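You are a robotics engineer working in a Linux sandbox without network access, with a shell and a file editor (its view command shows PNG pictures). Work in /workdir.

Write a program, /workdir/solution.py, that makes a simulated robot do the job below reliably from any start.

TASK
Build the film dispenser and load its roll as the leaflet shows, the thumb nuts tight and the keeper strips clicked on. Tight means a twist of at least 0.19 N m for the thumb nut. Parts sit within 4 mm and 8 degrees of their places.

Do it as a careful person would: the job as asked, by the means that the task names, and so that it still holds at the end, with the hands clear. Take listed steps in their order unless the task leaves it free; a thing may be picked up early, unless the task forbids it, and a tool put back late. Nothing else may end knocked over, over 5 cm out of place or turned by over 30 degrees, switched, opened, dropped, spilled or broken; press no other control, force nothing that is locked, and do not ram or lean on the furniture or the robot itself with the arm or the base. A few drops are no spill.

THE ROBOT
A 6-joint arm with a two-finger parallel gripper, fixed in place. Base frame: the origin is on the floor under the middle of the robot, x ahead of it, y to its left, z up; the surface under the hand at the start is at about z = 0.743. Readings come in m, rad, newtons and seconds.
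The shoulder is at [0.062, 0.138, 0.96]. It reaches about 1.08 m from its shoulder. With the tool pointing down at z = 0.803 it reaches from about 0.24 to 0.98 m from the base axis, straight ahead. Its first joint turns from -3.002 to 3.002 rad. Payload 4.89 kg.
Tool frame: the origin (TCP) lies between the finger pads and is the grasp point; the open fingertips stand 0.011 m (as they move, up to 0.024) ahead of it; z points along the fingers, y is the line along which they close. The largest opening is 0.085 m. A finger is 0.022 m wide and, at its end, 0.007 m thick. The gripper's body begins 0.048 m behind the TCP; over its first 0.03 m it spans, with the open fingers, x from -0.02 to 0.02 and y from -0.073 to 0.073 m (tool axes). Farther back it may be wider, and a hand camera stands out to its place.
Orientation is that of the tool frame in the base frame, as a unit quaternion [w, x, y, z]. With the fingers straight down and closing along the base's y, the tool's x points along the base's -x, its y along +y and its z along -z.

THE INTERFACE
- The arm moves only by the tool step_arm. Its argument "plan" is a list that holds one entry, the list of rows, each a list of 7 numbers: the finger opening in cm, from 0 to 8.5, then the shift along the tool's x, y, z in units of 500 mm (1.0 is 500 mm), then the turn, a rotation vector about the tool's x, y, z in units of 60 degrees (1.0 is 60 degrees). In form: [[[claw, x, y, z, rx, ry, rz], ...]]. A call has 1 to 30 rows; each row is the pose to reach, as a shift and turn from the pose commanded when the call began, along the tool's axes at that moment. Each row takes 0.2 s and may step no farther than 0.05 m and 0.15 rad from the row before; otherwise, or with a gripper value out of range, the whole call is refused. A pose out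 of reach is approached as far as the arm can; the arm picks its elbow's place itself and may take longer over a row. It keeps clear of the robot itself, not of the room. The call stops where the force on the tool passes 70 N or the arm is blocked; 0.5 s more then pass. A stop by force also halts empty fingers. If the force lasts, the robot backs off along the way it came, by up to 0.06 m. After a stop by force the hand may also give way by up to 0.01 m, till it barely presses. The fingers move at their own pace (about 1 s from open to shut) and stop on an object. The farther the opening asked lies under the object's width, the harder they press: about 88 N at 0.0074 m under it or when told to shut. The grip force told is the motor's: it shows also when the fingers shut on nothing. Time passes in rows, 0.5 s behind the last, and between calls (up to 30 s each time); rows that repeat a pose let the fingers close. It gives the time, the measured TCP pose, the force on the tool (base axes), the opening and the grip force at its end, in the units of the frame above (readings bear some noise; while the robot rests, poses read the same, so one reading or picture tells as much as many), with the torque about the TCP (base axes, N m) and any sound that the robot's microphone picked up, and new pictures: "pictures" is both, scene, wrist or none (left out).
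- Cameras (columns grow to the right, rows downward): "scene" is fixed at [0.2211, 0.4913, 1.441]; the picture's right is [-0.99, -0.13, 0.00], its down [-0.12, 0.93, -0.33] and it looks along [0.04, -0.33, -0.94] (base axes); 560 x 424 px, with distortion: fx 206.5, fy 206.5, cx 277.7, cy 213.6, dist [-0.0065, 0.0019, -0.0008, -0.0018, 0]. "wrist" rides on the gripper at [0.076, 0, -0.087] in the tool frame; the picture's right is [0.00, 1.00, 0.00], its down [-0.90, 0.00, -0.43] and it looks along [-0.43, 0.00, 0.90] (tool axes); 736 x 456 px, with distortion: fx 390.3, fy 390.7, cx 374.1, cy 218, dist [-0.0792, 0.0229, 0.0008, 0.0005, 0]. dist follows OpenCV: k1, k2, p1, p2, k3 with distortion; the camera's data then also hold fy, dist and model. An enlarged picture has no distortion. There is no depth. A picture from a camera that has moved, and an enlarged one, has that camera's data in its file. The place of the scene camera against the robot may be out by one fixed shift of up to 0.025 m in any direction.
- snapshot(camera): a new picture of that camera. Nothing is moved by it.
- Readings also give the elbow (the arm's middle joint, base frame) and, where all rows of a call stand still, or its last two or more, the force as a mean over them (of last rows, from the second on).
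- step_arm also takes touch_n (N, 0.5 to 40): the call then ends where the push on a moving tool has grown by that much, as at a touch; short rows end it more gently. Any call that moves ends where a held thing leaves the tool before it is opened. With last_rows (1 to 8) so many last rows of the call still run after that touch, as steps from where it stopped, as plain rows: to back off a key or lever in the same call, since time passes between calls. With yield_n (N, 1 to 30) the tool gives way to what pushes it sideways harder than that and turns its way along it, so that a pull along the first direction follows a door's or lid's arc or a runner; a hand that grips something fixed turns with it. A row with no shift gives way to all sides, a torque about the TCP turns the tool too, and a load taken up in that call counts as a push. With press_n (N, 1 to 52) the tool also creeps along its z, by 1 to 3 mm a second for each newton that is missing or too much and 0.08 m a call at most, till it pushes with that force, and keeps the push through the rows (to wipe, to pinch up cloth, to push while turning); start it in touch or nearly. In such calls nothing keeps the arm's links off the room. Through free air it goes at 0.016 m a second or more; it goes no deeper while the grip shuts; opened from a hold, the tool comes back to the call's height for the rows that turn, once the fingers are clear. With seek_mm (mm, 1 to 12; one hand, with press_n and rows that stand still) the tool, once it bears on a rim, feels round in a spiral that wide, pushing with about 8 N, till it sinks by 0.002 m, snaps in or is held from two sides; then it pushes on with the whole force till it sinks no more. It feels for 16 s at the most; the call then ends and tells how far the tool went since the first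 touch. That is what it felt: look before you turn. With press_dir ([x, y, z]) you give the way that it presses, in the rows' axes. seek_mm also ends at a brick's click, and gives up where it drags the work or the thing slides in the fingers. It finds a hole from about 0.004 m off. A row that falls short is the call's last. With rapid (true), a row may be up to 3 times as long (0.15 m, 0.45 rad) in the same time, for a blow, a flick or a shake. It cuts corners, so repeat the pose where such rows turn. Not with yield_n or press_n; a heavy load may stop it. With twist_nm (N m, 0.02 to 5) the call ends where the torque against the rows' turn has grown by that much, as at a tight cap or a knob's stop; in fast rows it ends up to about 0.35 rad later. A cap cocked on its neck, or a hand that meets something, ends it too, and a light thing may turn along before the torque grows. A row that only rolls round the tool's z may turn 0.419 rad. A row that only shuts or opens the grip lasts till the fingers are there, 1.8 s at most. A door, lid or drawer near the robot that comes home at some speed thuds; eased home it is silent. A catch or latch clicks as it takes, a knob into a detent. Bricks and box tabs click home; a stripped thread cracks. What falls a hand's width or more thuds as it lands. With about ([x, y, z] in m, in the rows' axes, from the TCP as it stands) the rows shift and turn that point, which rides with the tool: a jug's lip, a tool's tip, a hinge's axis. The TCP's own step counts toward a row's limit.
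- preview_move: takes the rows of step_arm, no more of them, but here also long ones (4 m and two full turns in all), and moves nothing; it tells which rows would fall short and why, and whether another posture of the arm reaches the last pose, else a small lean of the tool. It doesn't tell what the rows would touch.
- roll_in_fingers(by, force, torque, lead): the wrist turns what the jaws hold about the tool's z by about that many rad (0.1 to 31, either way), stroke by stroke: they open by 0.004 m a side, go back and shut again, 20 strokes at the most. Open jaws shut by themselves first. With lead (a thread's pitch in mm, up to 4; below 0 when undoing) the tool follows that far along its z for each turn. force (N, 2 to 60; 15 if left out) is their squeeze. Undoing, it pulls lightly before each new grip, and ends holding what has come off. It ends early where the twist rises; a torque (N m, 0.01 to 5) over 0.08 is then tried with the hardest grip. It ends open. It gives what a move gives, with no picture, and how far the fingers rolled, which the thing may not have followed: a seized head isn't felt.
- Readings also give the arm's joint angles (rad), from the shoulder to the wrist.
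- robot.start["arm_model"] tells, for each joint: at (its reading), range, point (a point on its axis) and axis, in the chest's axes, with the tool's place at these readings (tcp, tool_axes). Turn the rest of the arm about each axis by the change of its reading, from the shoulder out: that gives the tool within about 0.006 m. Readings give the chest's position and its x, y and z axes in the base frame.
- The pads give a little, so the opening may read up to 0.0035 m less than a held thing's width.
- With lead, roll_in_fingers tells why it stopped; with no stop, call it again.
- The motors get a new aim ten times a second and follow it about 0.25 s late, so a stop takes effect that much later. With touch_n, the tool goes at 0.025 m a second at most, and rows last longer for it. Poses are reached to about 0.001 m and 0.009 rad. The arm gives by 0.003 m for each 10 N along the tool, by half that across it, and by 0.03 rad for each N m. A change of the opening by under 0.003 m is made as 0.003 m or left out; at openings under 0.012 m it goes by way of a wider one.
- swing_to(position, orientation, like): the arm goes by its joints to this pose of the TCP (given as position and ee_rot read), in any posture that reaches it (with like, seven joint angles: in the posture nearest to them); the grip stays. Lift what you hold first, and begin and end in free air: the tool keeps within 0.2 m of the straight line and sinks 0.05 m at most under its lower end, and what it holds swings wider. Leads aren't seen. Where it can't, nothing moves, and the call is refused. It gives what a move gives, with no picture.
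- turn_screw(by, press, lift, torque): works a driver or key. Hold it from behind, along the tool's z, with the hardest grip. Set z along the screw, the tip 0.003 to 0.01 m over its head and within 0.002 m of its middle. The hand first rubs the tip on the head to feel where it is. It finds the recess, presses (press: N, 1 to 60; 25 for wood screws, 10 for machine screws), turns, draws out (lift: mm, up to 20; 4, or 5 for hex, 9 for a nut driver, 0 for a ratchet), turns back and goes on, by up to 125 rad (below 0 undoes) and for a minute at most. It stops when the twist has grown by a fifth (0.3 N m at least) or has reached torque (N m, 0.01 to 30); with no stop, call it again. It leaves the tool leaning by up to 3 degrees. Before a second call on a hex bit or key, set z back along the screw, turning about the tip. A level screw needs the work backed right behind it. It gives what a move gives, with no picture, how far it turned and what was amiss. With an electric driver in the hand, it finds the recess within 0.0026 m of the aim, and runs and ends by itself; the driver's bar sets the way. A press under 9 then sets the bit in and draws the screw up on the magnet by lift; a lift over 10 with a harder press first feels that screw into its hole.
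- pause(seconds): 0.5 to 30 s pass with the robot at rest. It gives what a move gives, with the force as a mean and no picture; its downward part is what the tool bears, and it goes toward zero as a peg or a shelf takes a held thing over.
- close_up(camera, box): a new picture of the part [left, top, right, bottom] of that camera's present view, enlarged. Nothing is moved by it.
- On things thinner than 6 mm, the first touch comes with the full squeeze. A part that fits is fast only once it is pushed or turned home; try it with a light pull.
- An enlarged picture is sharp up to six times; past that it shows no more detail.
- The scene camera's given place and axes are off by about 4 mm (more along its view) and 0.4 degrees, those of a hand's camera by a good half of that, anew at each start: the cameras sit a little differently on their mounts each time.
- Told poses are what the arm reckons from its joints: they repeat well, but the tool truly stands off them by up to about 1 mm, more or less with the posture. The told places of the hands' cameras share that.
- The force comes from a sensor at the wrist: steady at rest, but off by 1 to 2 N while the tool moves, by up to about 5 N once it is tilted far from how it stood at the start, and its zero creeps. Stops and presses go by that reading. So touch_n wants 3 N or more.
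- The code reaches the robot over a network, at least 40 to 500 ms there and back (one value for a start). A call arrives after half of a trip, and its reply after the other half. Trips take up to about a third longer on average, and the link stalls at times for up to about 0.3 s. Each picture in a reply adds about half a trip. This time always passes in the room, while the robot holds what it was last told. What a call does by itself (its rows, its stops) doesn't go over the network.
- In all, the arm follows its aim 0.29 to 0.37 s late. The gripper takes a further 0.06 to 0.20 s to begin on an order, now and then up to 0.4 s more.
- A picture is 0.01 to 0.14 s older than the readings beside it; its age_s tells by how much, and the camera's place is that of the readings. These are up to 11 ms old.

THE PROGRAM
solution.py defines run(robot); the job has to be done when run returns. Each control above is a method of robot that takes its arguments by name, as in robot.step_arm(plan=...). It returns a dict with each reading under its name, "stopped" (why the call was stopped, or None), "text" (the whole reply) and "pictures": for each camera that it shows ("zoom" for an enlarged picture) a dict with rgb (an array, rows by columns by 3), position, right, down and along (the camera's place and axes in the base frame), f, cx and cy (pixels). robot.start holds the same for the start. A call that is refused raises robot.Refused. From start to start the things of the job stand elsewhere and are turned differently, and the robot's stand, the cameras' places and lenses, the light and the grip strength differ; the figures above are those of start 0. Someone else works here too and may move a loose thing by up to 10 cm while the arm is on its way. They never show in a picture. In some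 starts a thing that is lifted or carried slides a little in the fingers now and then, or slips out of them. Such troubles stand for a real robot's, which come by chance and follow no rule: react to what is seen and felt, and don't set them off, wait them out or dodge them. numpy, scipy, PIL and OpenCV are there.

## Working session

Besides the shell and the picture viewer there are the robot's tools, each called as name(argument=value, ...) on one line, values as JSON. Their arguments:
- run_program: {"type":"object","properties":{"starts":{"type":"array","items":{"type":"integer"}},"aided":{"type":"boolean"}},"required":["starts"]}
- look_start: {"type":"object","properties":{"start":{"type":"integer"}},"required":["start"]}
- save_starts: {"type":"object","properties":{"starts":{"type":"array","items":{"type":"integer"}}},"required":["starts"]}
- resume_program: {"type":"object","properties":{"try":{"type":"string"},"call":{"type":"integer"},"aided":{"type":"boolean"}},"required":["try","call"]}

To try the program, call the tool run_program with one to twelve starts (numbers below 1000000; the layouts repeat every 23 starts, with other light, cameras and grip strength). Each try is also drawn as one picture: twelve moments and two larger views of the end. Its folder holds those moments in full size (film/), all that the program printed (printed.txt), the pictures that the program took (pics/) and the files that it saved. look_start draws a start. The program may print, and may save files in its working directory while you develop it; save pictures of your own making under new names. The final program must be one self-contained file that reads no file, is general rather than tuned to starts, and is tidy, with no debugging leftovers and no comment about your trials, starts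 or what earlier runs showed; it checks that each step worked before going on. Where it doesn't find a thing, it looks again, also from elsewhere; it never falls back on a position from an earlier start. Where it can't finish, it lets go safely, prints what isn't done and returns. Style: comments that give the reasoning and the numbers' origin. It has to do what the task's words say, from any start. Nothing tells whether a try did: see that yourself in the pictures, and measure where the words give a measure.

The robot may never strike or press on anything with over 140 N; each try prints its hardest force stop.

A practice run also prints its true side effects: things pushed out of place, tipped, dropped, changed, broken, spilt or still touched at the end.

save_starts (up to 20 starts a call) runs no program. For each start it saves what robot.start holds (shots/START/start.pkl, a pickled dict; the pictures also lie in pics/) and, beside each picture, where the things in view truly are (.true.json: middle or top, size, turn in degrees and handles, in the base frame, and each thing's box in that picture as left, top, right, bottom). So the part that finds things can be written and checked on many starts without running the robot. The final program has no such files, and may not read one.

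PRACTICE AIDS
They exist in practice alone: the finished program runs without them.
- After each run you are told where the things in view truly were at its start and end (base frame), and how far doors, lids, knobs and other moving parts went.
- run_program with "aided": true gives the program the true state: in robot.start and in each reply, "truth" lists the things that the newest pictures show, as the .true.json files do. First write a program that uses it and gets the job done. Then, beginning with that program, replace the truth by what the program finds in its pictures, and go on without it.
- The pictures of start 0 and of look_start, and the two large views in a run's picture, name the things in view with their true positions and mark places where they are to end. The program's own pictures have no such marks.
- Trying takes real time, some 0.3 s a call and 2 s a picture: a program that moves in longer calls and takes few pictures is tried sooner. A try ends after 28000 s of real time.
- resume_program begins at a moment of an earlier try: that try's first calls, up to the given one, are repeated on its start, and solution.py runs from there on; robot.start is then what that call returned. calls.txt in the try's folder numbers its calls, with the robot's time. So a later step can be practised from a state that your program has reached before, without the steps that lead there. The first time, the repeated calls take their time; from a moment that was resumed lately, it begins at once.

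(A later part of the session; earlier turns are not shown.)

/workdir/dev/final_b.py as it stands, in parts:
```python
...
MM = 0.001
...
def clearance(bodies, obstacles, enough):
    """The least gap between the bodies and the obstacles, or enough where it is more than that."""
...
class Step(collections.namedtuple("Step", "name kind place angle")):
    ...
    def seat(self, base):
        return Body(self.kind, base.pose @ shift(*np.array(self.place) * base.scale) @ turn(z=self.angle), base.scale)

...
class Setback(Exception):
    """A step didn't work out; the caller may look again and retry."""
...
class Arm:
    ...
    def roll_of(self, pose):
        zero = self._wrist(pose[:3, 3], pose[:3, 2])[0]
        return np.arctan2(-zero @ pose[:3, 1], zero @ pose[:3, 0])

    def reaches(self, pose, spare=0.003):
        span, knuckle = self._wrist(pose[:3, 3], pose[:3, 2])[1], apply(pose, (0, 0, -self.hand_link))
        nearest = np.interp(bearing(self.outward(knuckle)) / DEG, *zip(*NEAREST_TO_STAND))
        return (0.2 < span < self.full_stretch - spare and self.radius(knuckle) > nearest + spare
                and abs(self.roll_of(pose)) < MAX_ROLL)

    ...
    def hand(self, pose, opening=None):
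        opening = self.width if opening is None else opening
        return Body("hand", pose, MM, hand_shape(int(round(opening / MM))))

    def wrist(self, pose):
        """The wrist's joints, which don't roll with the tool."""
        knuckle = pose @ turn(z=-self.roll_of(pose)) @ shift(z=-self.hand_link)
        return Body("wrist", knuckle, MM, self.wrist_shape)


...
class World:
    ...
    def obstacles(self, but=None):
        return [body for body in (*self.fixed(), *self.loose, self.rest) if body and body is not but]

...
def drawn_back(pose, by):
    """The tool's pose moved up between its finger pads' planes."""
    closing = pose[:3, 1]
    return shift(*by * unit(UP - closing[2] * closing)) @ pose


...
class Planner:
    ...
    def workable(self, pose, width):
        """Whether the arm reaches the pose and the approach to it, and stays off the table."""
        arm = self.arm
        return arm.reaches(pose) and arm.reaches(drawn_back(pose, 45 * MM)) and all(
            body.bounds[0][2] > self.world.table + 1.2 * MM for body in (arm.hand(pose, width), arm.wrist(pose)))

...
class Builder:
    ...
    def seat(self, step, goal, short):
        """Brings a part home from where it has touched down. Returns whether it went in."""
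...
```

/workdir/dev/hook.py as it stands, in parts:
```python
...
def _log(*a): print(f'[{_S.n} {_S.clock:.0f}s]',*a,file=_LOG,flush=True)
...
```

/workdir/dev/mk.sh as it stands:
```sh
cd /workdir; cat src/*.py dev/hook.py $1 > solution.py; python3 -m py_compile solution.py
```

```bash
cd /workdir && cat dev/hook.py; cat src/55_world.py; cat dev/mkr.sh; ls runs/065_start427 | head; ls runs/065_start427/pics | wc -l
```

```text
# ---------------- dev hooks ----------------
import time,pickle,traceback,sys
np.set_printoptions(suppress=True,precision=1,linewidth=250)
_LOG=open('log.txt','w'); _T0=time.time(); _S=SimpleNamespace(n=0,clock=0,truth=None,pics=0,b=None)
def _log(*a): print(f'[{_S.n} {_S.clock:.0f}s]',*a,file=_LOG,flush=True)
_STD=('clock','position','ee_rot','force','moment','width','gripper_force','joint angles','elbow','chest position','chest axes','mean force',"joints allow a turn about the tool's z of")
_NAME={'base':'dispenser base','cheek':'side cheek','nut':'thumb nut','keeper':'keeper strip','post':'dish post','dish':'cup dish','roller':'cradle roller','bar':'guide bar','roll':'narrow film roll'}
class _Robot:
    def __init__(s,r): s.r=r; s.start=r.start; s.Refused=r.Refused
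    def __getattr__(s,k):
        def f(**kw):
            _S.n+=1; r=getattr(s.r,k)(**kw); _S.clock=r.get('clock',_S.clock)
            if k in('snapshot','close_up'): _S.truth=r.get('truth'); return r
            extra=[l[:110] for l in r['text'].split('\n') if l.split(':')[0] not in _STD and l.strip()]
            opts={a:b for a,b in kw.items() if a not in('plan','press_dir')}
            if extra or opts: _log('  ',k,opts,np.array(r['position'])*1000,'F',np.array(r['force']),'Mz',r['moment'][2],'w',r['width'],r['gripper_force'],extra)
            return r
        return f
def _err(b):
    T=[t for t in _S.truth or [] if t['name']==_NAME.get(b.kind)]
    if not T: return ''
    c=b.to_world(np.mean([np.vstack(skins_of(b.shape)).min(0),np.vstack(skins_of(b.shape)).max(0)],0))
    t=min(T,key=lambda t:length(c-t['centre'])); return f"err {(c-t['centre'])*1000} tilt {t['tilt']}"
_Fit=Fit.__init__
def _fit(s,body,pictures,spread,*a,**k):
    _Fit(s,body,pictures,spread,*a,**k)
    fr=sys._getframe(1)
    while fr.f_code.co_name.startswith('<'): fr=fr.f_back
    who=fr.f_code.co_name
    if who in('fit_lying','fit_ends','fit_closely'): return
    _log('  fit',who,body.kind,'%.2f/%.2f'%(s.support,s.presence),'n',sum(len(p.points) for p in s.probes),s.change*1000,_err(s.body),'pic',[getattr(p,'no',0) for p in pictures][:2])
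    for p in s.probes:
        if hasattr(p.picture,'no'):
            im=_S.ims.setdefault(p.picture.no,p.picture.rgb[:,:,2::-1].astype(np.uint8).copy())
            for q,o in zip(p.pixels,p.matches(1.5)[0]): cv2.circle(im,tuple(int(round(v*16)) for v in q),12,(0,255,0) if o else (0,0,255),-1,cv2.LINE_AA,4)
            cv2.imwrite(f'o{p.picture.no:04d}.jpg',im)
    for k in list(_S.ims)[:-3]: del _S.ims[k]
_S.ims={}
Fit.__init__=_fit
def _wrap(cls,name,show):
    f=getattr(cls,name)
    def g(s,*a,**k):
        t=time.process_time(); r=f(s,*a,**k); show(s,a,r,time.process_time()-t); return r
    setattr(cls,name,g)
def _looked(s,a,r,t):
    r.no=_S.n; d={k:v for k,v in r.data.items() if k!='rgb'}; w=s.world
    pack=lambda b:b and (b.kind,b.pose,b.scale)
    _S.shots[r.no]=dict(data=d,tool=s.arm.pose,width=s.arm.width,C=s.mount_error,truth=_S.truth,base=pack(w.base),held=pack(w.held),fitted={k:pack(v) for k,v in w.fitted.items()},loose=[(pack(b),q) for b,q in w.loose.items()],leaflet=(w.leaflet.pose,w.leaflet.scale,w.leaflet.shape.boxes),colours=s.colours and vars(s.colours),bench=s.bench,outline=w.outline,held_width=s.arm.held_width,opening=s.arm.opening)
_S.shots={}
_wrap(Eyes,'look',_looked)
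_wrap(Planner,'grip',lambda s,a,r,t:_log(' grip',a[0].kind,a[0].middle*1000,'r %.2f'%s.arm.radius(a[0].middle),r and 'cost %.1f fits %d lean %.0f roll %.1f open+%.0f'%(r.cost,r.fits,np.arccos(min(1,-r.pose[2,2]))/DEG,s.arm.roll_of(r.pose),(r.opening-r.width)*1000),'t %.1f'%t))
_wrap(Builder,'lower',lambda s,a,r,t:_log(' lower short %.1f'%(r*1000)))
_wrap(Eyes,'set_up',lambda s,a,r,t:_log('SETUP scale %.4f'%(s.world.base.scale*1000),s.world.base.place*1000,' '.join(sorted(b.kind+('' if upright(b) else 'L')+'%.0f'%(100*q) for b,q in s.world.loose.items())),'cpu %.0f'%t))
_wrap(Eyes,'feel',lambda s,a,r,t:_log(' feel %.1f'%((r[2]-a[0][2])*1000)))
_wrap(Eyes,'sees_fitted',lambda s,a,r,t:_log(' sees',a[0].name,r))
_fe=fit_ends
def fit_ends(rod,*a):
    f=_fe(rod,*a); _log('  ends',rod.kind,'%.2f/%.2f'%(f.support,f.presence),f.count,'%.1f'%(length(f.body.place-rod.place)*1000),_err(f.body)); return f
_print=print
def print(*a,**k):
    if 'file' not in k:
        _log('PRINT',*a)
        if str(a[0]).endswith(': done'): return
    _print(*a,**k)
_run=run
def run(robot):
    try: _run(_Robot(robot))
    except Exception: _log(traceback.format_exc()); _print(traceback.format_exc()[-600:])
    pickle.dump(_S.shots,open('shots.pkl','wb'))
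    _print('calls',_S.n,'clock',_S.clock,'wall %.0f cpu %.0f'%(time.time()-_T0,time.process_time()))
_fc=fit_closely
def fit_closely(guess,pictures,*a):
    f=_fc(guess,pictures,*a); _log('  fit fit_closely',guess.kind,'%.2f/%.2f'%(f.support,f.presence),'n',f.count,_err(f.body),'pic',[p.no for p in pictures])
    for p in pictures:
        im=p.rgb[:,:,2::-1].astype(np.uint8).copy(); pr=EdgeProbe(f.body,f.body.pose,p,[],1,6)
        for q,o in zip(pr.pixels,pr.matches(1.5)[0]): cv2.circle(im,tuple(int(round(v*16)) for v in q),12,(0,255,0) if o else (0,0,255),-1,cv2.LINE_AA,4)
        cv2.imwrite(f'o{p.no:04d}.jpg',im)
    return f
# --------------------------------------------------------------------------
# What stands where, and moving about between it.
# --------------------------------------------------------------------------

TABLE_GUESS = 0.743  # as the task gives it; the fingertips feel the true height
SURE = 0.3           # sightings that a part's edges bear out score over this, mere guesses under it


class World:
    def __init__(self):
        self.base = self.rest = self.outline = None
        # Until the leaflet has been seen, anything up to its height may be in the way.
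        unknown = Shape()
        unknown.box((-2, -2, 0), (2, 2, 0.29))
        self.leaflet = Body("leaflet", shift(z=TABLE_GUESS), 1.0, unknown)
        self.loose = {}    # part: how well it was seen
        self.fitted = {}   # name of the step: its part, in the base's frame
        self.held = None   # in the tool's frame

    @property
    def table(self):
        return self.base.place[2] if self.base else TABLE_GUESS

    def enter(self, step):
        self.fitted[step.name], self.held = step.seat(self.base.at(np.eye(4))), None
        self.loose = {part: seen for part, seen in self.loose.items()
                      if self.missing()[part.kind] and not (part.kind == step.kind and step.holds(self.base, part))}

    def open_seats(self, kind):
        return [step.seat(self.base) for step in STEPS if step.kind == kind and step.name not in self.fitted]

    def on_base(self, but=None):
        return [part.moved(self.base.pose) for name, part in self.fitted.items() if name != but]

    def over_plate(self, point):
        return (np.abs(self.base.to_own(point)[:2]) < (BASE.half_length, BASE.half_width)).all()

    def floor(self, point):
        """The height of the plate or the table under this point."""
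        return self.table + self.over_plate(point) * BASE.top * self.base.scale

    def inside_edge(self, point):
        """How far the point is inside the table's edge."""
        return cv2.pointPolygonTest(self.outline, (float(point[0]), float(point[1])), True)

    def fixed(self):
        return [body for body in (self.base, self.leaflet, *self.on_base()) if body]

    def sunk(self, part):
        """The share of a part's surface that would be inside the table or something fixed, or under the plate."""
        x, y, z = self.base.to_own(part.skin).T
        under = (np.abs(x) < BASE.half_length - 2) & (np.abs(y) < BASE.half_width - 2) & (z < BASE.top - 3)
        inside = np.min([body.distance(part.skin) for body in self.fixed()], 0) < -2 * MM
        return ((z < -4) | under | inside).mean()

    def obstacles(self, but=None):
        return [body for body in (*self.fixed(), *self.loose, self.rest) if body and body is not but]

    def missing(self):
        """How many parts of each kind are neither fitted nor held."""
        placed = [part.kind for part in (*self.fitted.values(), self.held) if part]
        return collections.Counter(step.kind for step in STEPS) - collections.Counter(placed)

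    def likeliest(self, kind):
        parts = sorted((part for part in self.loose if part.kind == kind), key=self.loose.get, reverse=True)
        return parts[:self.missing()[kind]]

    def all_found(self, *kinds):
        return all(sum(self.loose[part] > SURE for part in self.likeliest(kind)) == self.missing()[kind]
                   for kind in kinds)

    def add(self, part, quality):
        """Enters a sighting, unless a better one claims its place. Mere guesses go once they aren't needed."""
        rivals = [other for other in self.loose if same_place(part, other)]
        if all(self.loose[other] <= quality for other in rivals):
            self.loose = {other: seen for other, seen in self.loose.items() if other not in rivals}
            self.loose[part] = quality
        if self.all_found(part.kind):
            self.loose = {other: seen for other, seen in self.loose.items() if seen > SURE or other.kind != part.kind}


class Pilot:
    """Takes the hand, and what it holds, from pose to pose without touching anything."""

    def __init__(self, arm, world):
        self.arm, self.world = arm, world

    def bodies(self, pose, opening=None):
        held = [self.world.held.moved(pose)] if self.world.held else []
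        return [self.arm.hand(pose, opening), self.arm.wrist(pose), *held]

    def free(self, pose, gap, opening=None):
        return (self.arm.reaches(pose, 0.001) and self.arm.radius(pose[:3, 3]) > 0.25
                and clearance(self.bodies(pose, opening), self.world.obstacles(), gap) >= gap)

    def height(self, pose):
        """How high the lowest point of the hand and its load is over the table."""
        return min(body.bounds[0][2] for body in self.bodies(pose, 0.0)) - self.world.table

    def at_height(self, pose, height):
        """The pose brought to that height, and toward the middle of the arm's reach if that demands it."""
        arm, pose = self.arm, raised(pose, height - self.height(pose))
        for _ in range(30):
            if arm.reaches(pose):
                break
            pose = shift(*np.copysign(5 * MM, 0.6 - arm.radius(pose[:3, 3])) * arm.outward(pose[:3, 3])) @ pose
        return pose

    def profile(self, poses, floors, opening):
        """The least heights, none under its floor, at which these poses clear everything, or None."""
        heights = []
        for pose, floor in zip(poses, floors):
            trials = floor + np.array([0, 0.012, 0.024, 0.036, 0.05, 0.065, 0.085, 0.11, 0.15, 0.2, 0.26, 0.32])
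            heights.append(next((h for h in trials if self.free(self.at_height(pose, h), 13 * MM, opening)), None))
            if heights[-1] is None:
                return None
        # The arm lags and cuts corners, so it rises a row early, and by no more than 25 mm a row.
        rows = np.arange(len(poses))
        return (np.array(heights) - 25 * MM * np.maximum(np.abs(rows - rows[:, None]) - 1, 0)).max(1)

    def route(self, goal, opening):
        """Poses of a free way from above the tool to above goal: straight, or bent to keep low.

        A part is carried low and over the table, so that a fall would do little harm. While some
        part's place is unknown, and with an empty hand, the way is higher than any part."""
        arm, world, start = self.arm, self.world, self.arm.commanded
        low = 0.022 if world.held and world.all_found(*LIES) else 0.065
        half, span = arm.between(start, goal, [0.5])[0], (goal - start)[:3, 3] * (1, 1, 0)
        routes = []
        for bend in (0, 0.25, -0.25, 0.5, -0.5):
            corner = shift(*bend * np.cross(UP, span)) @ half
            poses = [start, *arm.way(start, corner, 0.12), *arm.way(corner, goal, 0.12)]
            if bend and world.held and world.inside_edge(corner[:3, 3]) < 0.08:
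                continue
            floors = [low if world.held else max(low, self.height(pose)) for pose in poses]
            heights = self.profile(poses, floors, opening)
            if heights is not None:
                heights[[0, -1]] = np.maximum(heights[[0, -1]], (self.height(start), self.height(goal)))
                routes.append(((heights ** 2).sum(), [self.at_height(*entry) for entry in zip(poses, heights)]))
                if not world.held or length(span) < 0.1:
                    break
        if not routes:
            raise Setback("there is no free way")
        return min(routes, key=lambda entry: entry[0])[1]

    def travel(self, goal, opening=None):
        """Goes to goal and rests there. Empty fingers go to this opening on the way."""
        arm, held = self.arm, self.world.held
        opening = None if held else opening
        first, *across = self.route(goal, opening)
        if length(first[:3, 3] - arm.commanded[:3, 3]) > 2 * MM:
            self.leg(first, speed=0.12)
        arm.opening = arm.opening if opening is None else opening
        # An empty hand goes twice as fast.
        across = across if held else across[::-2][::-1]
        if length(across[-1][:3, 3] - goal[:3, 3]) > 2 * MM:
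            self.leg(*across)
            self.leg(goal, speed=0.12, rest=2)
        else:
            self.leg(*across[:-1], goal, rest=2)
        if opening is not None and abs(arm.width - opening) > 3 * MM:
            arm.set_opening(opening)

    def leg(self, *goals, **options):
        stopped = self.arm.move(*goals, **options)
        self.check_hold()
        if stopped:
            raise Setback(f"the arm was stopped: {stopped}")

    def check_hold(self):
        held = self.world.held
        if held and (not self.arm.squeezing or self.arm.width < self.arm.held_width - 2.5 * MM):
            self.world.held = None
            raise Lost(f"the {held.kind} slipped out of the fingers", held.moved(self.arm.pose))


# usage: mkr.sh test.py run n : state of that run at picture n is embedded
cd /workdir; cat src/*.py dev/hook.py $1 > solution.py
python3 - $2 $3 >> solution.py <<'P'
import pickle,sys,base64
S=pickle.load(open(f'/workdir/runs/{sys.argv[1]}/shots.pkl','rb')); s=S[max(k for k in S if k<=int(sys.argv[2]))]
print('import base64; _STATE=pickle.loads(base64.b64decode(%r))'%base64.b64encode(pickle.dumps(s)))
P
python3 -m py_compile solution.py
calls.txt
film
film.png
pics
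printed.txt
solution.py
338
```

```bash
cd /workdir && cat src/60_eyes.py
```

```text
# --------------------------------------------------------------------------
# Looking. All of it is done with the wrist camera, whose mount is measured
# against the base.
# --------------------------------------------------------------------------

class Eyes:
    # The fingers fill the picture's lower part, so things are put above its middle.
    AIM = unit([0, -0.17, 1])

    def __init__(self, robot, pilot):
        self.robot, self.pilot, self.arm, self.world = robot, pilot, pilot.arm, pilot.world
        self.mount = inverse(self.arm.pose) @ Picture(robot.start["pictures"]["wrist"]).told
        self.mount_error = np.eye(4)
        self.colours = self.bench = None
        self.tours, self.false_leads = 0, []

    def look(self, zoom=False):
        if zoom:
            rows, columns = np.shape(self.robot.start["pictures"]["wrist"]["rgb"])[:2]
            box = [int(0.135 * columns), 0, int(0.865 * columns), int(0.73 * rows)]
            data = self.robot.close_up(camera="wrist", box=box)["pictures"]["zoom"]
        else:
            data = self.robot.snapshot(camera="wrist")["pictures"]["wrist"]
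        fingers = Body("hand", self.arm.pose, MM, hand_shape(int(round(self.arm.width / MM)), True))
        return Picture(data, self.mount_error, [fingers])

    def viewpoint(self, target, distance, roll=0.0, pointing=-UP):
        """The tool's pose for a picture of target. Where it has to, it leans or stays farther off.

        Leaning outward or inward adds to the arm's reach; leaning to the right keeps the arm off its mast."""
        arm, outward = self.arm, self.arm.outward(target)
        leans = (0, 0.1, -0.1, 0.2, -0.2, 0.3, -0.3, 0.4, 0.5, 0.6, 0.7, 0.8)
        for right, farther, lean in itertools.product((0, 0.2, 0.4, 0.7), (0, 0.04, 0.08, 0.14, 0.2), leans):
            along, place = unit(pointing + lean * outward + right * np.cross(outward, UP)), np.array(target, float)
            for _ in range(3):
                pose = arm.pose_with(place, along, np.clip(roll, -2.7, 2.7))
                place += target - apply(pose @ self.mount, self.AIM * (distance + farther))
                place += max(0.0, 0.3 - arm.radius(place)) * arm.outward(place)
            if arm.reaches(pose, 0.01) and self.pilot.free(pose, 20 * MM, WIDE_OPEN):
                return pose
        raise Setback("no place to look from")

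    def look_from(self, pose, zoom=False):
        self.pilot.travel(pose, WIDE_OPEN)
        return self.look(zoom)

    def view(self, target, distance, roll=0.0, pointing=-UP, zoom=False):
        return self.look_from(self.viewpoint(target, distance, roll, pointing), zoom)

    # ---- The base ----

    def find_base(self):
        """Sweeps round the robot until the base shows. Returns a picture of it."""
        arm = self.arm
        ahead = bearing(arm.outward(arm.place))
        for radius, swing in itertools.product((0.65, 0.8, 0.5), (0, 30, -30, 60, -60, 90, -90)):
            with contextlib.suppress(Setback):
                return self.home_in(arm.shoulder + radius * level(ahead + swing * DEG))
        raise Setback("the base was not found")

    def home_in(self, place):
        """Looks for a pale plate round place and makes sure from above that it is the base."""
        for least in (0.55, 0.7, 0.7):
            target = np.array([*place[:2], TABLE_GUESS + BASE.top * MM])
            picture = self.view(target, 0.46)
            score, base = spot_base(picture, target, np.geomspace(0.92, 1.24, 6) * MM)
            if score < least:
                break
            place = base.place
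            if length(place - target) < 0.05:
                fit = fit_either_way(base, [picture], (5 * MM, 5 * MM, 12 * MM, 0, 0, 0.03))
                if fit.support > 0.7:
                    self.world.base = fit.body
                    return picture
        raise Setback("the base is not here")

    def measure_base(self):
        """Measures the base and the camera's mount together, from views all round and a touch."""
        world, arm = self.world, self.arm
        middle, views = world.base.middle, ((0.42, 0, 0), (0.3, 85, 0), (0.28, 155, 0), (0.22, 0, 0.25), (0.3, -85, 0))
        pictures = [self.view(middle, distance, roll * DEG, unit(lean * arm.outward(middle) - UP), zoom=True)
                    for distance, roll, lean in views if roll < 90 or arm.radius(middle) < 0.8]
        base = fit_either_way(world.base, pictures[:1], (3 * MM, 3 * MM, 5 * MM, 0, 0, 0.01)).body
        error, fits = self.mount_error, []
        for picture in pictures:
            fits.append(Fit(base, [picture.remounted(error)], (5 * MM, 5 * MM, 7 * MM, 0.006, 0.006, 0.01)))
            base, error = calibrate(base, error, fits)
        fits = [Fit(base, [picture.remounted(error)], (MM, MM, MM, 0.002, 0.002, 0.003)) for picture in pictures]
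        if any(fit.support < 0.6 or length(fit.change[:3]) > 2 * MM for fit in fits):
            raise Setback("the views of the base don't agree")
        world.base = base
        touched = self.feel(base.to_world((0, 0, BASE.top)))
        world.base, self.mount_error = calibrate(base, error, fits, touched)

    def feel(self, point):
        """The point, near this one, at which the shut fingertips meet something on their way down."""
        arm = self.arm
        above = arm.pose_with(point + (fingertip(0) + 15 * MM) * UP, -UP, 0)
        self.pilot.travel(above, 0.0)
        arm.tare()
        felt = arm.move(raised(above, -30 * MM), speed=0.015, touch_n=4)
        if felt:
            arm.rows([arm.commanded] * 3, press_n=4)
        touched = arm.place - fingertip(0) * UP
        arm.move(above)
        if not felt:
            raise Setback("the base is not where it was seen")
        return touched

    def locate_base(self, picture, others=()):
        """Follows the base as it slides a little under the work. False if the picture doesn't bear it out."""
        world = self.world
        for spread in ((MM, MM, 0, 0, 0, 0.005), (6 * MM, 6 * MM, 0, 0, 0, 0.03)):
            fit = Fit(world.base, [picture], spread, others, riders=world.on_base())
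            if fit.presence > 0.7:
                world.base = fit.body
                return True
        return False

    def base_turn(self, pivot):
        """How far the base has turned about the pivot since it was last seen."""
        world = self.world
        fit = Fit(world.base, [self.look()], (MM, MM, 0, 0, 0, 0.04), frame=pivot, riders=world.on_base())
        world.base = fit.body
        return fit.change[5]

    def find_base_again(self):
        """Finds the base, with all that is on it, after somebody has moved it."""
        world, old = self.world, self.world.base
        size = 2 * old.scale * np.array([BASE.half_length, BASE.half_width])
        for roll in (0, 1.2, -1.2):
            picture = self.view(old.middle, 0.55, roll)
            view = TopView(picture, old.to_world((0, 0, BASE.top)), 0.36, 4 * MM)
            covered = (1 - self.colours.maps(picture)["table"]) * (1 - picture.silhouette([world.leaflet]))
            held = self.pilot.bodies(self.arm.pose)[2:]
            fits = []
            for _, place in view.patches(view.of(covered), size, 45, 0.3, 2):
                for angle in (0, np.pi):
                    base = old.at(raised(place, -BASE.top * old.scale) @ turn(z=angle))
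                    fits.append(Fit(base, [picture], (12 * MM, 12 * MM, 0, 0, 0, 0.06), held,
                                    riders=[part.moved(base.pose) for part in world.fitted.values()]))
            fit = max(fits, key=lambda fit: fit.support, default=None)
            if fit and fit.presence > 0.7:
                world.base = fit.body
                return
        raise Setback("the base was not found again")

    # ---- The loose parts ----

    def set_up(self):
        """Finds the base, the leaflet and the parts."""
        world = self.world
        self.colours = Colours(self.find_base(), world.base)
        # The base stands about square to the bench, whose frame has y away from the robot.
        outward = bearing(self.arm.outward(world.base.place))
        outward += wrap(bearing(world.base.pose[:3, 1]) - outward, np.pi / 2)
        self.bench, self.tours = shift(*world.base.place) @ turn(z=outward - np.pi / 2), 0
        pictures = list(self.tour())
        leaflet = spot_leaflet(pictures, self.colours, world.base, level(outward))
        if not leaflet:
            raise Setback("the leaflet was not found")
        world.leaflet = leaflet
        self.measure_base()
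        pictures = [picture.remounted(self.mount_error) for picture in pictures]
        world.leaflet = spot_leaflet(pictures, self.colours, world.base, level(outward)) or leaflet
        world.outline = spot_table(pictures, self.colours, world.base.place)
        self.locate_rest(pictures, [self.take_stock(picture) for picture in pictures], world.base.place, 0.7)

    def tour(self):
        """Overlapping pictures of the whole bench. Each tour looks from other places than the last."""
        aside, back, roll = ((0, 0, 0), (0.18, -0.08, 0.6), (-0.18, 0.08, -0.6))[self.tours % 3]
        self.tours += 1
        for column, x in enumerate((-0.38, 0, 0.38)):
            for y in (-0.22, -0.06, 0.1, 0.26)[::(-1) ** column]:
                target = apply(self.bench, (x + aside, y + back, 0))
                # This roll lays the picture's long side along the bench.
                square = wrap(bearing(self.arm.outward(target)) - bearing(self.bench[:3, 1])) - 0.25
                with contextlib.suppress(Setback):
                    yield self.view(target, 0.48, square + roll)

    def take_stock(self, picture, sought=None, radius=0.42):
        """Strikes out the parts that the picture shows to be gone and enters those that it shows.

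        A strip of the plate between fitted parts can pass for a part, so there only the sought kind counts."""
        world, maps = self.world, loose_maps(picture, self.colours, self.world)
        for part in list(world.loose):
            top = part.skin[part.skin[:, 2] >= part.middle[2]]
            if picture.shows(top, world.fixed()).mean() > 0.8 and cover(picture, maps, part) < 0.35:
                del world.loose[part]
        centre = picture.on_level(picture.to_pixels(self.AIM), world.table)
        for quality, part in sorted(spot_parts(picture, maps, centre, radius, world), key=lambda entry: -entry[0]):
            if world.inside_edge(part.middle) < -0.05 or (world.over_plate(part.middle) and part.kind != sought):
                continue
            if quality > SURE or not any(same_place(part, lead) for lead in self.false_leads if lead.kind == part.kind):
                world.add(part, quality)
        return maps

    def search(self, kind, near):
        """Looks round near, then over the base and then the whole bench, till all parts of this kind are found."""
        world = self.world
        places = [np.array([*point[:2], world.table]) for point in (near, world.base.place)]
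        views = (self.view(place, 0.4, roll) for place in places for roll in (0, 1.5, -1.5))
        for picture in itertools.chain(views, self.tour()):
            self.take_stock(picture, kind)
            if world.all_found(kind):
                break

    def two_views(self, part):
        """Pictures of a part from either side of its length, 30 degrees apart, which together tell its height."""
        distance = 0.21 + 0.5 * length((part.bounds[1] - part.bounds[0])[:2])
        outward = self.arm.outward(part.middle)
        across = part.level_frame[:3, 1] if part.kind not in ROUND else np.cross(UP, outward)
        # The second view is reckoned from the first, so the side with less room has to come first.
        pairs = []
        for side in sorted((across, -across), key=lambda side: -side @ outward):
            with contextlib.suppress(Setback):
                first = self.viewpoint(part.middle, distance, 0, unit(-UP - 0.3 * side))
                second = self.viewpoint(part.middle, distance, 0, unit(first[:3, 2] + 0.57 * side))
                pairs.append((min((second - first)[:3, 2] @ side, 0.35), first, second))
        if not pairs:
            raise Setback(f"the {part.kind} can't be looked at")
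        return [self.look_from(pose) for pose in max(pairs, key=lambda pair: pair[0])[1:]]

    def side_views(self, part):
        """Enlarged pictures of a long part's two flanks, from about 45 degrees."""
        for side in np.outer((1, -1), part.level_frame[:3, 1]):
            # The camera is turned to the outside, where its own tilt adds to that of the tool.
            pointing = unit(-UP - 0.55 * side)
            roll = self.arm.roll_of(tool_pose(part.middle, np.cross(side, UP), pointing))
            yield self.view(part.middle, 0.21, roll, pointing, zoom=True)

    def inspect(self, guess):
        """The part's exact pose; what lies round it is entered too."""
        world = self.world
        pictures = self.two_views(guess)
        maps = [self.take_stock(picture, guess.kind, 0.22) for picture in pictures]
        near = [part for part in world.loose if part.kind == guess.kind and length(part.middle - guess.middle) < 0.03]
        guess = min(near, key=lambda part: length(part.middle - guess.middle), default=guess)
        world.loose.pop(guess, None)
        fit = fit_closely(guess, pictures, maps, world)
        if fit.presence < 0.6 or np.mean([cover(*view, fit.body) for view in zip(pictures, maps)]) < 0.45:
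            self.false_leads.append(guess)
            raise Lost(f"the {guess.kind} is not where it seemed to be", guess)
        part = pocket_down(fit.body, list(self.side_views(fit.body))) if guess.kind == "keeper" else fit.body
        world.add(part, 1.0)
        self.locate_rest(pictures, maps, part.middle, 0.16)
        return part

    def locate_rest(self, pictures, maps, centre, radius):
        """Renews what is known of the rest within radius of centre."""
        world = self.world
        points = [spot_wood(*view, centre, radius, world) for view in zip(pictures, maps)]
        if world.rest:
            points.append(world.rest.skin[length((world.rest.skin - centre)[:, :2]) > radius])
        world.rest = Cloud(np.vstack(points)) if sum(map(len, points)) else None

    def last_look(self, part):
        """The part as seen from just above it; somebody may have moved it while the arm was on its way."""
        world, picture = self.world, self.look()
        maps = loose_maps(picture, self.colours, world)
        spread = (MM, MM, 0, 0, 0, 0.01 * (part.kind not in ROUND))
        fit = Fit(part, with_maps([picture], [maps], part, world), spread, world.fixed(), part.level_frame)
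        if fit.presence < 0.5:
            del world.loose[part]
            raise Lost(f"the {part.kind} has been moved", part)
        return fit.body

    def locate_held(self, picture):
        """Measures the held part, which may have slid or turned between the pads, and returns it."""
        arm, world = self.arm, self.world
        part, pads = world.held.moved(arm.pose), arm.pose @ shift(z=fingertip(arm.width) - 6 * MM)
        still = Fit(part, [picture], (MM, 0.6 * MM, 0.6 * MM, 0.004, 0.008, 0.006), frame=pads)
        slid = Fit(part, [picture], (6 * MM, 0.6 * MM, 4 * MM, 0.01, 0.12, 0.01), frame=pads)
        fit = slid if slid.support > still.support + 0.08 else still
        if part.kind in RODS:
            fit = fit_ends(fit.body, [picture])
        # Some 80 % of a held part's edges show; only 65 % of a bar's, which is as dark as the shade under it.
        if fit.presence < (0.58 if part.kind == "bar" else 0.7):
            raise Setback(f"the {part.kind} has shifted in the fingers")
        world.held = in_hand(part.at(fit.body.pose), arm.pose)
        return world.held.moved(arm.pose)

    def locate_seat(self, step, picture, held):
        """The step's seat, measured on the very part that takes it: the cheeks have play on their studs."""
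        world, seat = self.world, step.seat(self.world.base)
        if step.kind in RODS:
            return seat
        bodies = [world.base, *world.on_base()]
        cheeks = [body for body in bodies if body.kind == "cheek" and step.kind == "keeper"]
        taker = min(cheeks, key=lambda cheek: length(cheek.place - seat.place), default=world.base)
        others = [held, *(body for body in bodies if body is not taker)]
        fit = Fit(taker, [picture], (0.5 * MM, 0.5 * MM, 0, 0, 0, 0.004), others, seat.pose)
        return seat.at(seat.pose @ nudge(fit.change))

    def views_along_slots(self, target, distance):
        """Pictures of the base from its left, its right and above; the first two show the floors of the slots."""
        along = make_pose(target, self.world.base.pose[:3, :3]) @ turn(x=np.pi)
        roll = wrap(self.arm.roll_of(along), np.pi)
        for roll in (roll, roll - np.copysign(np.pi, roll), 0):
            picture = self.view(target, distance, roll)
            if not self.locate_base(picture):
                self.find_base_again()
                raise Setback("the base has been moved")
            yield picture

    def sees_fitted(self, step, picture):
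        """Whether the picture shows the step's part in its seat, or None if that is hidden."""
        world, seat = self.world, step.seat(self.world.base)
        others = [world.base, *world.on_base(but=step.name)]
        fit = Fit(seat, [picture], (MM, 0 if step.kind == "bar" else MM, 0.5 * MM, 0.005, 0.005, 0.005), others)
        if fit.share_seen < 0.3:
            return None
        if step.kind == "bar":
            # A bar's dark flank may not show against the shade under it, but a slot without a pin shows blue.
            x = (BAR.half_body + BAR.half_length) / 2
            pins = seat.to_world([[(side * x, y, BAR.pin_radius) for y in (0, -1.5, 1.5)] for side in (-1, 1)])
            empty = sample(self.colours.maps(picture)["cheek"], picture.project(pins)).min(1) > 0.9
            return fit.presence > 0.3 and not empty.any() if picture.shows(pins[:, 0], others).all() else None
        part = fit_ends(fit.body, [picture], others).body if step.kind in RODS else fit.body
        return fit.presence > 0.55 and step.holds(world.base, part)
```

```bash
cd /workdir && ls runs/065_start427/pics | grep png | head -60 | tr '\n' ' '; sed -n 1,5p runs/065_start427/calls.txt | cut -c1-200; cat dev/mont.py
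```

```text
000_scene.png 000_wrist.png 003_wrist.png 006_wrist.png 008_wrist.png 011_wrist.png 013_wrist.png 017_wrist.png 019_wrist.png 022_wrist.png 024_wrist.png 026_wrist.png 029_wrist.png 031_wrist.png 033_wrist.png 036_wrist.png 038_zoom.png 042_zoom.png 044_zoom.png 050_zoom.png 054_zoom.png 064_wrist.png 067_wrist.png 072_wrist.png 082_wrist.png 091_wrist.png 093_wrist.png 097_wrist.png 1002_wrist.png 1004_wrist.png 1007_wrist.png 100_wrist.png 1022_wrist.png 1024_wrist.png 1027_wrist.png 1041_wrist.png 1043_wrist.png 1046_wrist.png 1061_wrist.png 1063_wrist.png 1066_wrist.png 1080_wrist.png 1082_wrist.png 1085_wrist.png 1099_wrist.png 1101_wrist.png 1104_wrist.png 119_wrist.png 121_wrist.png 125_wrist.png 128_wrist.png 130_wrist.png 134_wrist.png 136_wrist.png 139_wrist.png 156_wrist.png 158_wrist.png 162_wrist.png 177_wrist.png 179_wrist.png 1 1.4 s step_arm
2 4.0 s step_arm
3 4.2 s snapshot
4 6.1 s step_arm
5 6.2 s snapshot
import sys,cv2,numpy as np
def mont(files,out,cols=3,scale=1.0,flip=False,label=True):
    ims=[cv2.imread(f) if isinstance(f,str) else f for f in files]
    if flip: ims=[i[::-1,::-1].copy() for i in ims]
    ims=[cv2.resize(i,None,fx=scale,fy=scale,interpolation=cv2.INTER_AREA if scale<1 else cv2.INTER_CUBIC) for i in ims]
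    h=max(i.shape[0] for i in ims); w=max(i.shape[1] for i in ims)
    rows=(len(ims)+cols-1)//cols
    W=np.zeros((rows*h,cols*w,3),np.uint8)
    for k,i in enumerate(ims):
        if label and isinstance(files[k],str): cv2.putText(i,'/'.join(files[k].split('/')[-3:])[-34:],(3,12),0,0.4,(0,255,255),1)
        W[k//cols*h:k//cols*h+i.shape[0],k%cols*w:k%cols*w+i.shape[1]]=i
    cv2.imwrite(out,W)
if __name__=='__main__':
    a=sys.argv[1:]
    mont(a[3:],'/workdir/pics/m.png',int(a[0]),float(a[1]),a[2]=='f')
```

```bash
cd /workdir && cat > dev/why.py <<'E'
_pl=Planner.placing
_why=collections.Counter()
def _placing(s,step,held,width,roll=0.0):
    r=_pl(s,step,held,width,roll)
    if r is None and step.kind=='cheek' and _why[step.name]<6:
        _why[step.name]+=1
        pose=step.seat(s.world.base).pose@inverse(held.pose)
        hands=[s.arm.hand(drawn_back(pose,15*MM),width+5*MM),s.arm.hand(pose,width+5*MM),s.arm.wrist(pose)]
        _log('WHY',step.name,pose[:3,3]*1000,'reach',s.arm.reaches(pose),s.arm.reaches(drawn_back(pose,45*MM)),'roll %.2f'%s.arm.roll_of(pose),s.workable(pose,width),[(b.kind,round(1000*c,1)) for b in s.world.obstacles() if (c:=clearance(hands,[b],6*MM))<6*MM])
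    return r
Planner.placing=_placing
_complete=Builder.complete
def _c(s,step):
    if step.kind!='cheek': raise Setback('cheeks only')
    _complete(s,step)
Builder.complete=_c
Builder.ATTEMPTS=2
E
sh dev/mk.sh dev/why.py
```

```text
(no output)
```

run_program(starts=[427], aided=true)

```text
start 427: the program ran to its end; ended at 312 s after 177 calls; force stops 0; side effects: none; picture: runs/066_start427/film.png
truly, at the start (base frame, m): dispenser base middle [0.61, -0.298, 0.761], turned -128.0 degrees; side cheek middle [0.786, -0.145, 0.768], turned -129.0 degrees; side cheek middle [0.96, -0.101, 0.768], turned 156.0 degrees; cradle roller middle [0.543, -0.74, 0.762], turned 129.0 degrees; guide bar middle [0.384, -0.501, 0.763], turned -139.0 degrees; cradle roller middle [0.282, -0.41, 0.757], turned -120.0 degrees; guide bar middle [0.416, -0.538, 0.763], turned -139.0 degrees; narrow film roll middle [0.657, -0.492, 0.767], turned -123.0 degrees; dish post middle [0.89, 0.021, 0.764], turned 67.0 degrees; cup dish middle [0.7, -0.035, 0.757], turned 5.0 degrees; thumb nut middle [0.765, 0.058, 0.755], turned 52.0 degrees; thumb nut middle [0.961, 0.047, 0.755], turned -33.0 degrees; thumb nut middle [0.885, -0.035, 0.755], turned -89.0 degrees; thumb nut middle [0.832, 0.08, 0.755], turned -173.0 degrees; keeper strip middle [0.566, -0.096, 0.752], turned -43.0 degrees; keeper strip middle [0.456, -0.248, 0.752], turned -39.0 degrees
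truly, at the end (base frame, m): dispenser base middle [0.61, -0.298, 0.761], turned -128.0 degrees; side cheek middle [0.707, -0.232, 0.778], turned 52.0 degrees; side cheek middle [0.569, -0.408, 0.778], turned -128.0 degrees; cradle roller middle [0.543, -0.74, 0.762], turned 129.0 degrees; guide bar middle [0.384, -0.501, 0.763], turned -139.0 degrees; cradle roller middle [0.282, -0.41, 0.757], turned -120.0 degrees; guide bar middle [0.416, -0.538, 0.763], turned -139.0 degrees; narrow film roll middle [0.657, -0.492, 0.767], turned -123.0 degrees; dish post middle [0.89, 0.021, 0.764], turned 67.0 degrees; cup dish middle [0.7, -0.035, 0.757], turned 5.0 degrees; thumb nut middle [0.765, 0.058, 0.755], turned 52.0 degrees; thumb nut middle [0.961, 0.047, 0.755], turned -33.0 degrees; thumb nut middle [0.885, -0.035, 0.755], turned -89.0 degrees; thumb nut middle [0.832, 0.08, 0.755], turned -173.0 degrees; keeper strip middle [0.566, -0.096, 0.752], turned -43.0 degrees; keeper strip middle [0.456, -0.248, 0.752], turned -39.0 degrees
cheeks only
Not done: rear left nut, front left nut, rear right nut, front right nut, rear roller, front roller, rear bar, front bar, left keeper, right keeper, film roll, post, dish
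calls 177 clock 312.0 wall 208 cpu 43
```

```bash
cd /workdir && P=runs/065_start427/pics; python3 dev/mont.py 3 0.55 n $P/093_wrist.png $P/097_wrist.png $P/100_wrist.png $P/119_wrist.png $P/121_wrist.png $P/125_wrist.png $P/128_wrist.png $P/130_wrist.png $P/134_wrist.png $P/136_wrist.png $P/139_wrist.png $P/156_wrist.png; sed -n 85,140p runs/065_start427/calls.txt | tr '\n' ';'; cat $P/128_wrist.json; cat dev/lib.py; grep -n "grip \|SETUP\|WHY" runs/066_start427/log.txt
```

```text
85 164.8 s step_arm;86 166.0 s step_arm;87 167.2 s step_arm;88 168.5 s step_arm;89 170.5 s step_arm;90 171.7 s step_arm;91 175.8 s step_arm;92 179.0 s step_arm;93 180.6 s step_arm;94 182.2 s step_arm;95 183.3 s step_arm;96 185.8 s step_arm;97 185.9 s snapshot;98 188.6 s step_arm;99 188.7 s snapshot;100 192.2 s step_arm;101 193.6 s step_arm;102 193.7 s snapshot;103 195.1 s step_arm;104 197.3 s step_arm;105 197.5 s snapshot;106 201.6 s step_arm;107 201.8 s snapshot;108 206.7 s step_arm;109 208.1 s step_arm;110 208.2 s snapshot;111 210.8 s step_arm;112 210.9 s snapshot;113 215.1 s step_arm;114 216.5 s step_arm;115 216.7 s snapshot;116 218.4 s step_arm;117 219.7 s step_arm;118 220.9 s step_arm;119 222.1 s step_arm;120 224.1 s step_arm;121 225.3 s step_arm;122 227.3 s step_arm;123 228.6 s step_arm;124 230.2 s step_arm;125 233.1 s step_arm;126 234.6 s step_arm;127 236.2 s step_arm;128 237.3 s step_arm;129 239.3 s step_arm;130 239.4 s snapshot;131 241.9 s step_arm;132 242.1 s snapshot;133 246.2 s step_arm;134 247.7 s step_arm;135 247.8 s snapshot;136 249.4 s step_arm;137 250.6 s step_arm;138 251.8 s step_arm;139 253.8 s step_arm;140 255.0 s step_arm;{"position": [0.795, -0.1015, 1.1314], "right": [0.3133, 0.9497, -0.0029], "down": [0.8588, -0.282, 0.4278], "along": [0.4054, -0.1365, -0.9038], "f":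 390.3, "cx": 374.1, "cy": 218.0, "fy": 390.7, "dist": [-0.0792, 0.0229, 0.0008, 0.0005, 0], "model": "radial", "age_s": 0.026}import itertools,functools,cv2,numpy as np,pickle,glob,sys,time
from types import SimpleNamespace
from scipy.spatial.transform import Rotation
import copy
from scipy.spatial import cKDTree
from scipy.optimize import least_squares
sys.path.insert(0,'/workdir/dev')
from mont import mont
np.set_printoptions(suppress=True,precision=3,linewidth=200)
PIXEL_ORIGIN=0.5
for f in sorted(glob.glob('/workdir/src/*.py')): exec(compile(open(f).read(),f,'exec'))
def overlay(probes,pic=None,k=1):
    pic=pic or probes[0].picture
    im=cv2.resize(pic.rgb[:,:,::-1],None,fx=k,fy=k,interpolation=cv2.INTER_CUBIC)
    for p in probes:
        ok,off=p.matches(1.5)
        for q,o in zip(p.pixels,ok): cv2.circle(im,tuple(int(round(v*16)) for v in (q+.5)*k-.5),14,(0,255,0) if o else (0,0,255),-1,cv2.LINE_AA,4)
    return im
load=lambda f:pickle.load(open(f,'rb'))
MOUNT=make_pose([0.0770,-0.0003,-0.0862],np.column_stack([[0,1,0],[-0.9027,0,-0.4302],[-0.4302,0,0.9027]]))
def finger_shape(w):
    s=Shape(); s.boxes=hand_shape(w).boxes[:10]; return s
def wpic(f,C=np.eye(4),w=85):
    d=load(f); p=Picture(d,C); p.hand=[Body('hand',p.told@inverse(MOUNT),MM,finger_shape(w))]; p.data=d; return p

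def log_of(st):
    L=load(glob.glob(f'/workdir/runs/02[45]_start{st}/log.pkl')[0]); out=[]
    for tag,d,pose,T in L:
        if tag!='touch': d=dict(d); d['rgb']=cv2.imdecode(d['rgb'],1)
        out.append((tag,d,pose,T))
    return out
STARTS=[115,116,117,119,120,121,123,124,125,128,130,134,136,137]
NAME={'base':'dispenser base','cheek':'side cheek','nut':'thumb nut','keeper':'keeper strip','post':'dish post','dish':'cup dish','roller':'cradle roller','bar':'guide bar','roll':'narrow film roll'}
KIND={v:k for k,v in NAME.items()}
def true_body(kind,t,S):
    z=t['centre'][2] if kind in RODS else t['foot_top_z'][0]
    return Body(kind,shift(*t['centre'][:2],z)@turn(z=(t['yaw']-(90 if kind in('cheek','keeper') else 0))*DEG),S)
def P(l,C=np.eye(4)): return Picture(l[1],C,[Body('hand',l[2],MM,hand_shape(85,True))])
def world_of(st):
    L=log_of(st); bp,S,C=load('/workdir/dev/cal.pkl')[st]; T={}
    for l in L:
        if l[0]!='touch':
            for t in l[3] or []:
                if t['name'] in KIND and t['name']!='dispenser base': T[t['name'],round(t['centre'][0],2),round(t['centre'][1],2)]=t
    parts=[]
    for t in T.values():
        b=true_body(KIND[t['name']],t,S); b.truth=t
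        if not any(o.kind==b.kind and length(o.place-b.place)<0.008 for o in parts): parts.append(b)
    return L,Body('base',bp,S),C,parts


def fake(st): return SimpleNamespace(start=load(f'/workdir/shots/{st%23}/start.pkl'),Refused=KeyError)
@functools.lru_cache(None)
def shots(run): return load(f'/workdir/runs/{run}/shots.pkl')
def shot(run,n,C=None):
    s=shots(run)[n]; d=dict(s['data']); d['rgb']=cv2.imread(sorted(glob.glob(f'/workdir/runs/{run}/pics/*.png'),key=lambda f:int(f.split('/')[-1].split('_')[0]))[list(shots(run)).index(n)-len(shots(run))])[:,:,::-1].copy()
    return Picture(d,s['C'] if C is None else C,[Body('hand',s['tool'],MM,hand_shape(int(round(s['width']/MM)),True))])
def state(run,n):
    """builder as it was at picture n"""
    s=shots(run)[n]; B=Builder(fake(int(run.split('start')[1]))); w=B.world; un=lambda t:t and Body(*t)
    w.base=un(s['base']); w.held=un(s['held']); w.fitted={k:un(v) for k,v in s['fitted'].items()}; w.loose={un(b):q for b,q in s['loose']}
    sh=Shape(); sh.boxes=s['leaflet'][2]; w.leaflet=Body('leaflet',*s['leaflet'][:2],sh)
    if s['colours']: B.eyes.colours=Colours.__new__(Colours); vars(B.eyes.colours).update(s['colours'])
    B.eyes.bench=s['bench']; B.eyes.mount_error=s['C']; B.arm.pose=B.arm.commanded=s['tool']; B.arm.width=s['width']; return B
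def truths(run,n,kind=None):
    s=shots(run)[n]; return [t for t in s['truth'] or [] if kind is None or t['name']==NAME[kind]]
18:[49 72s] SETUP scale 0.9980 [ 609.6 -297.9  746.1] bar65 bar66 cheek54 cheek67 dish64 keeper72 keeper78 nut71 nut72 nut73 nut73 post61 roll52 roller68 roller73 cpu 25
19:[49 72s] WHY left cheek [ 691.5 -252.7  805.2] reach False False roll -3.06 False []
20:[49 72s]  grip cheek [ 786.  -143.9  767.8] r 0.74 cost 0.4 fits 1 lean 0 roll -2.8 open+18 t 0.1
21:[49 72s]  grip cheek [ 960.2 -100.1  767.4] r 0.91 cost 6.2 fits 0 lean 12 roll -1.5 open+18 t 0.0
23:[54 99s] WHY left cheek [ 691.5 -252.7  805.2] reach False False roll -3.06 False []
24:[54 99s]  grip cheek [ 786.6 -144.4  767.9] r 0.74 cost 0.4 fits 1 lean 0 roll -2.8 open+18 t 0.0
36:[77 142s]  grip cheek [ 960.1 -100.8  767.8] r 0.91 cost 6.2 fits 0 lean 12 roll -1.5 open+18 t 0.0
38:[82 150s]  grip cheek [ 960.3 -100.4  767.6] r 0.91 cost 6.2 fits 0 lean 12 roll -1.5 open+18 t 0.0
43:[96 178s] WHY right cheek [ 584.9 -387.6  805.1] reach False False roll 2.96 False []
44:[96 178s] WHY right cheek [ 580.9 -384.4  806.9] reach False False roll 2.95 False []
45:[96 178s] WHY right cheek [ 588.9 -390.7  806.9] reach False False roll 2.98 False []
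46:[96 178s]  grip cheek [ 899.2 -135.9  767.5] r 0.85 cost 4.0 fits 0 lean 0 roll 0.2 open+18 t 0.0
48:[101 184s] WHY right cheek [ 584.9 -387.6  805.1] reach False False roll 2.96 False []
49:[101 184s] WHY right cheek [ 580.9 -384.4  806.9] reach False False roll 2.95 False []
50:[101 184s] WHY right cheek [ 588.9 -390.7  806.9] reach False False roll 2.98 False []
51:[101 184s]  grip cheek [ 899.2 -135.9  767.3] r 0.85 cost 4.0 fits 0 lean 0 roll 0.2 open+18 t 0.0
56:[113 206s]  grip cheek [ 895.  -159.6  767.5] r 0.85 cost 4.0 fits 0 lean 0 roll 0.1 open+18 t 0.0
58:[118 211s]  grip cheek [ 895.  -159.2  767.5] r 0.85 cost 4.0 fits 0 lean 0 roll 0.1 open+18 t 0.0
63:[130 233s]  grip cheek [ 890.  -183.7  767.5] r 0.85 cost 4.0 fits 0 lean 0 roll 0.1 open+18 t 0.0
65:[135 239s]  grip cheek [ 890.5 -183.3  767.3] r 0.85 cost 4.0 fits 0 lean 0 roll 0.1 open+18 t 0.0
70:[149 264s]  grip cheek [ 884.3 -207.9  767.5] r 0.85 cost 0.4 fits 1 lean 0 roll 2.7 open+18 t 0.0
72:[154 270s]  grip cheek [ 885.  -208.2  767.8] r 0.85 cost 0.4 fits 1 lean 0 roll 2.7 open+18 t 0.0
```

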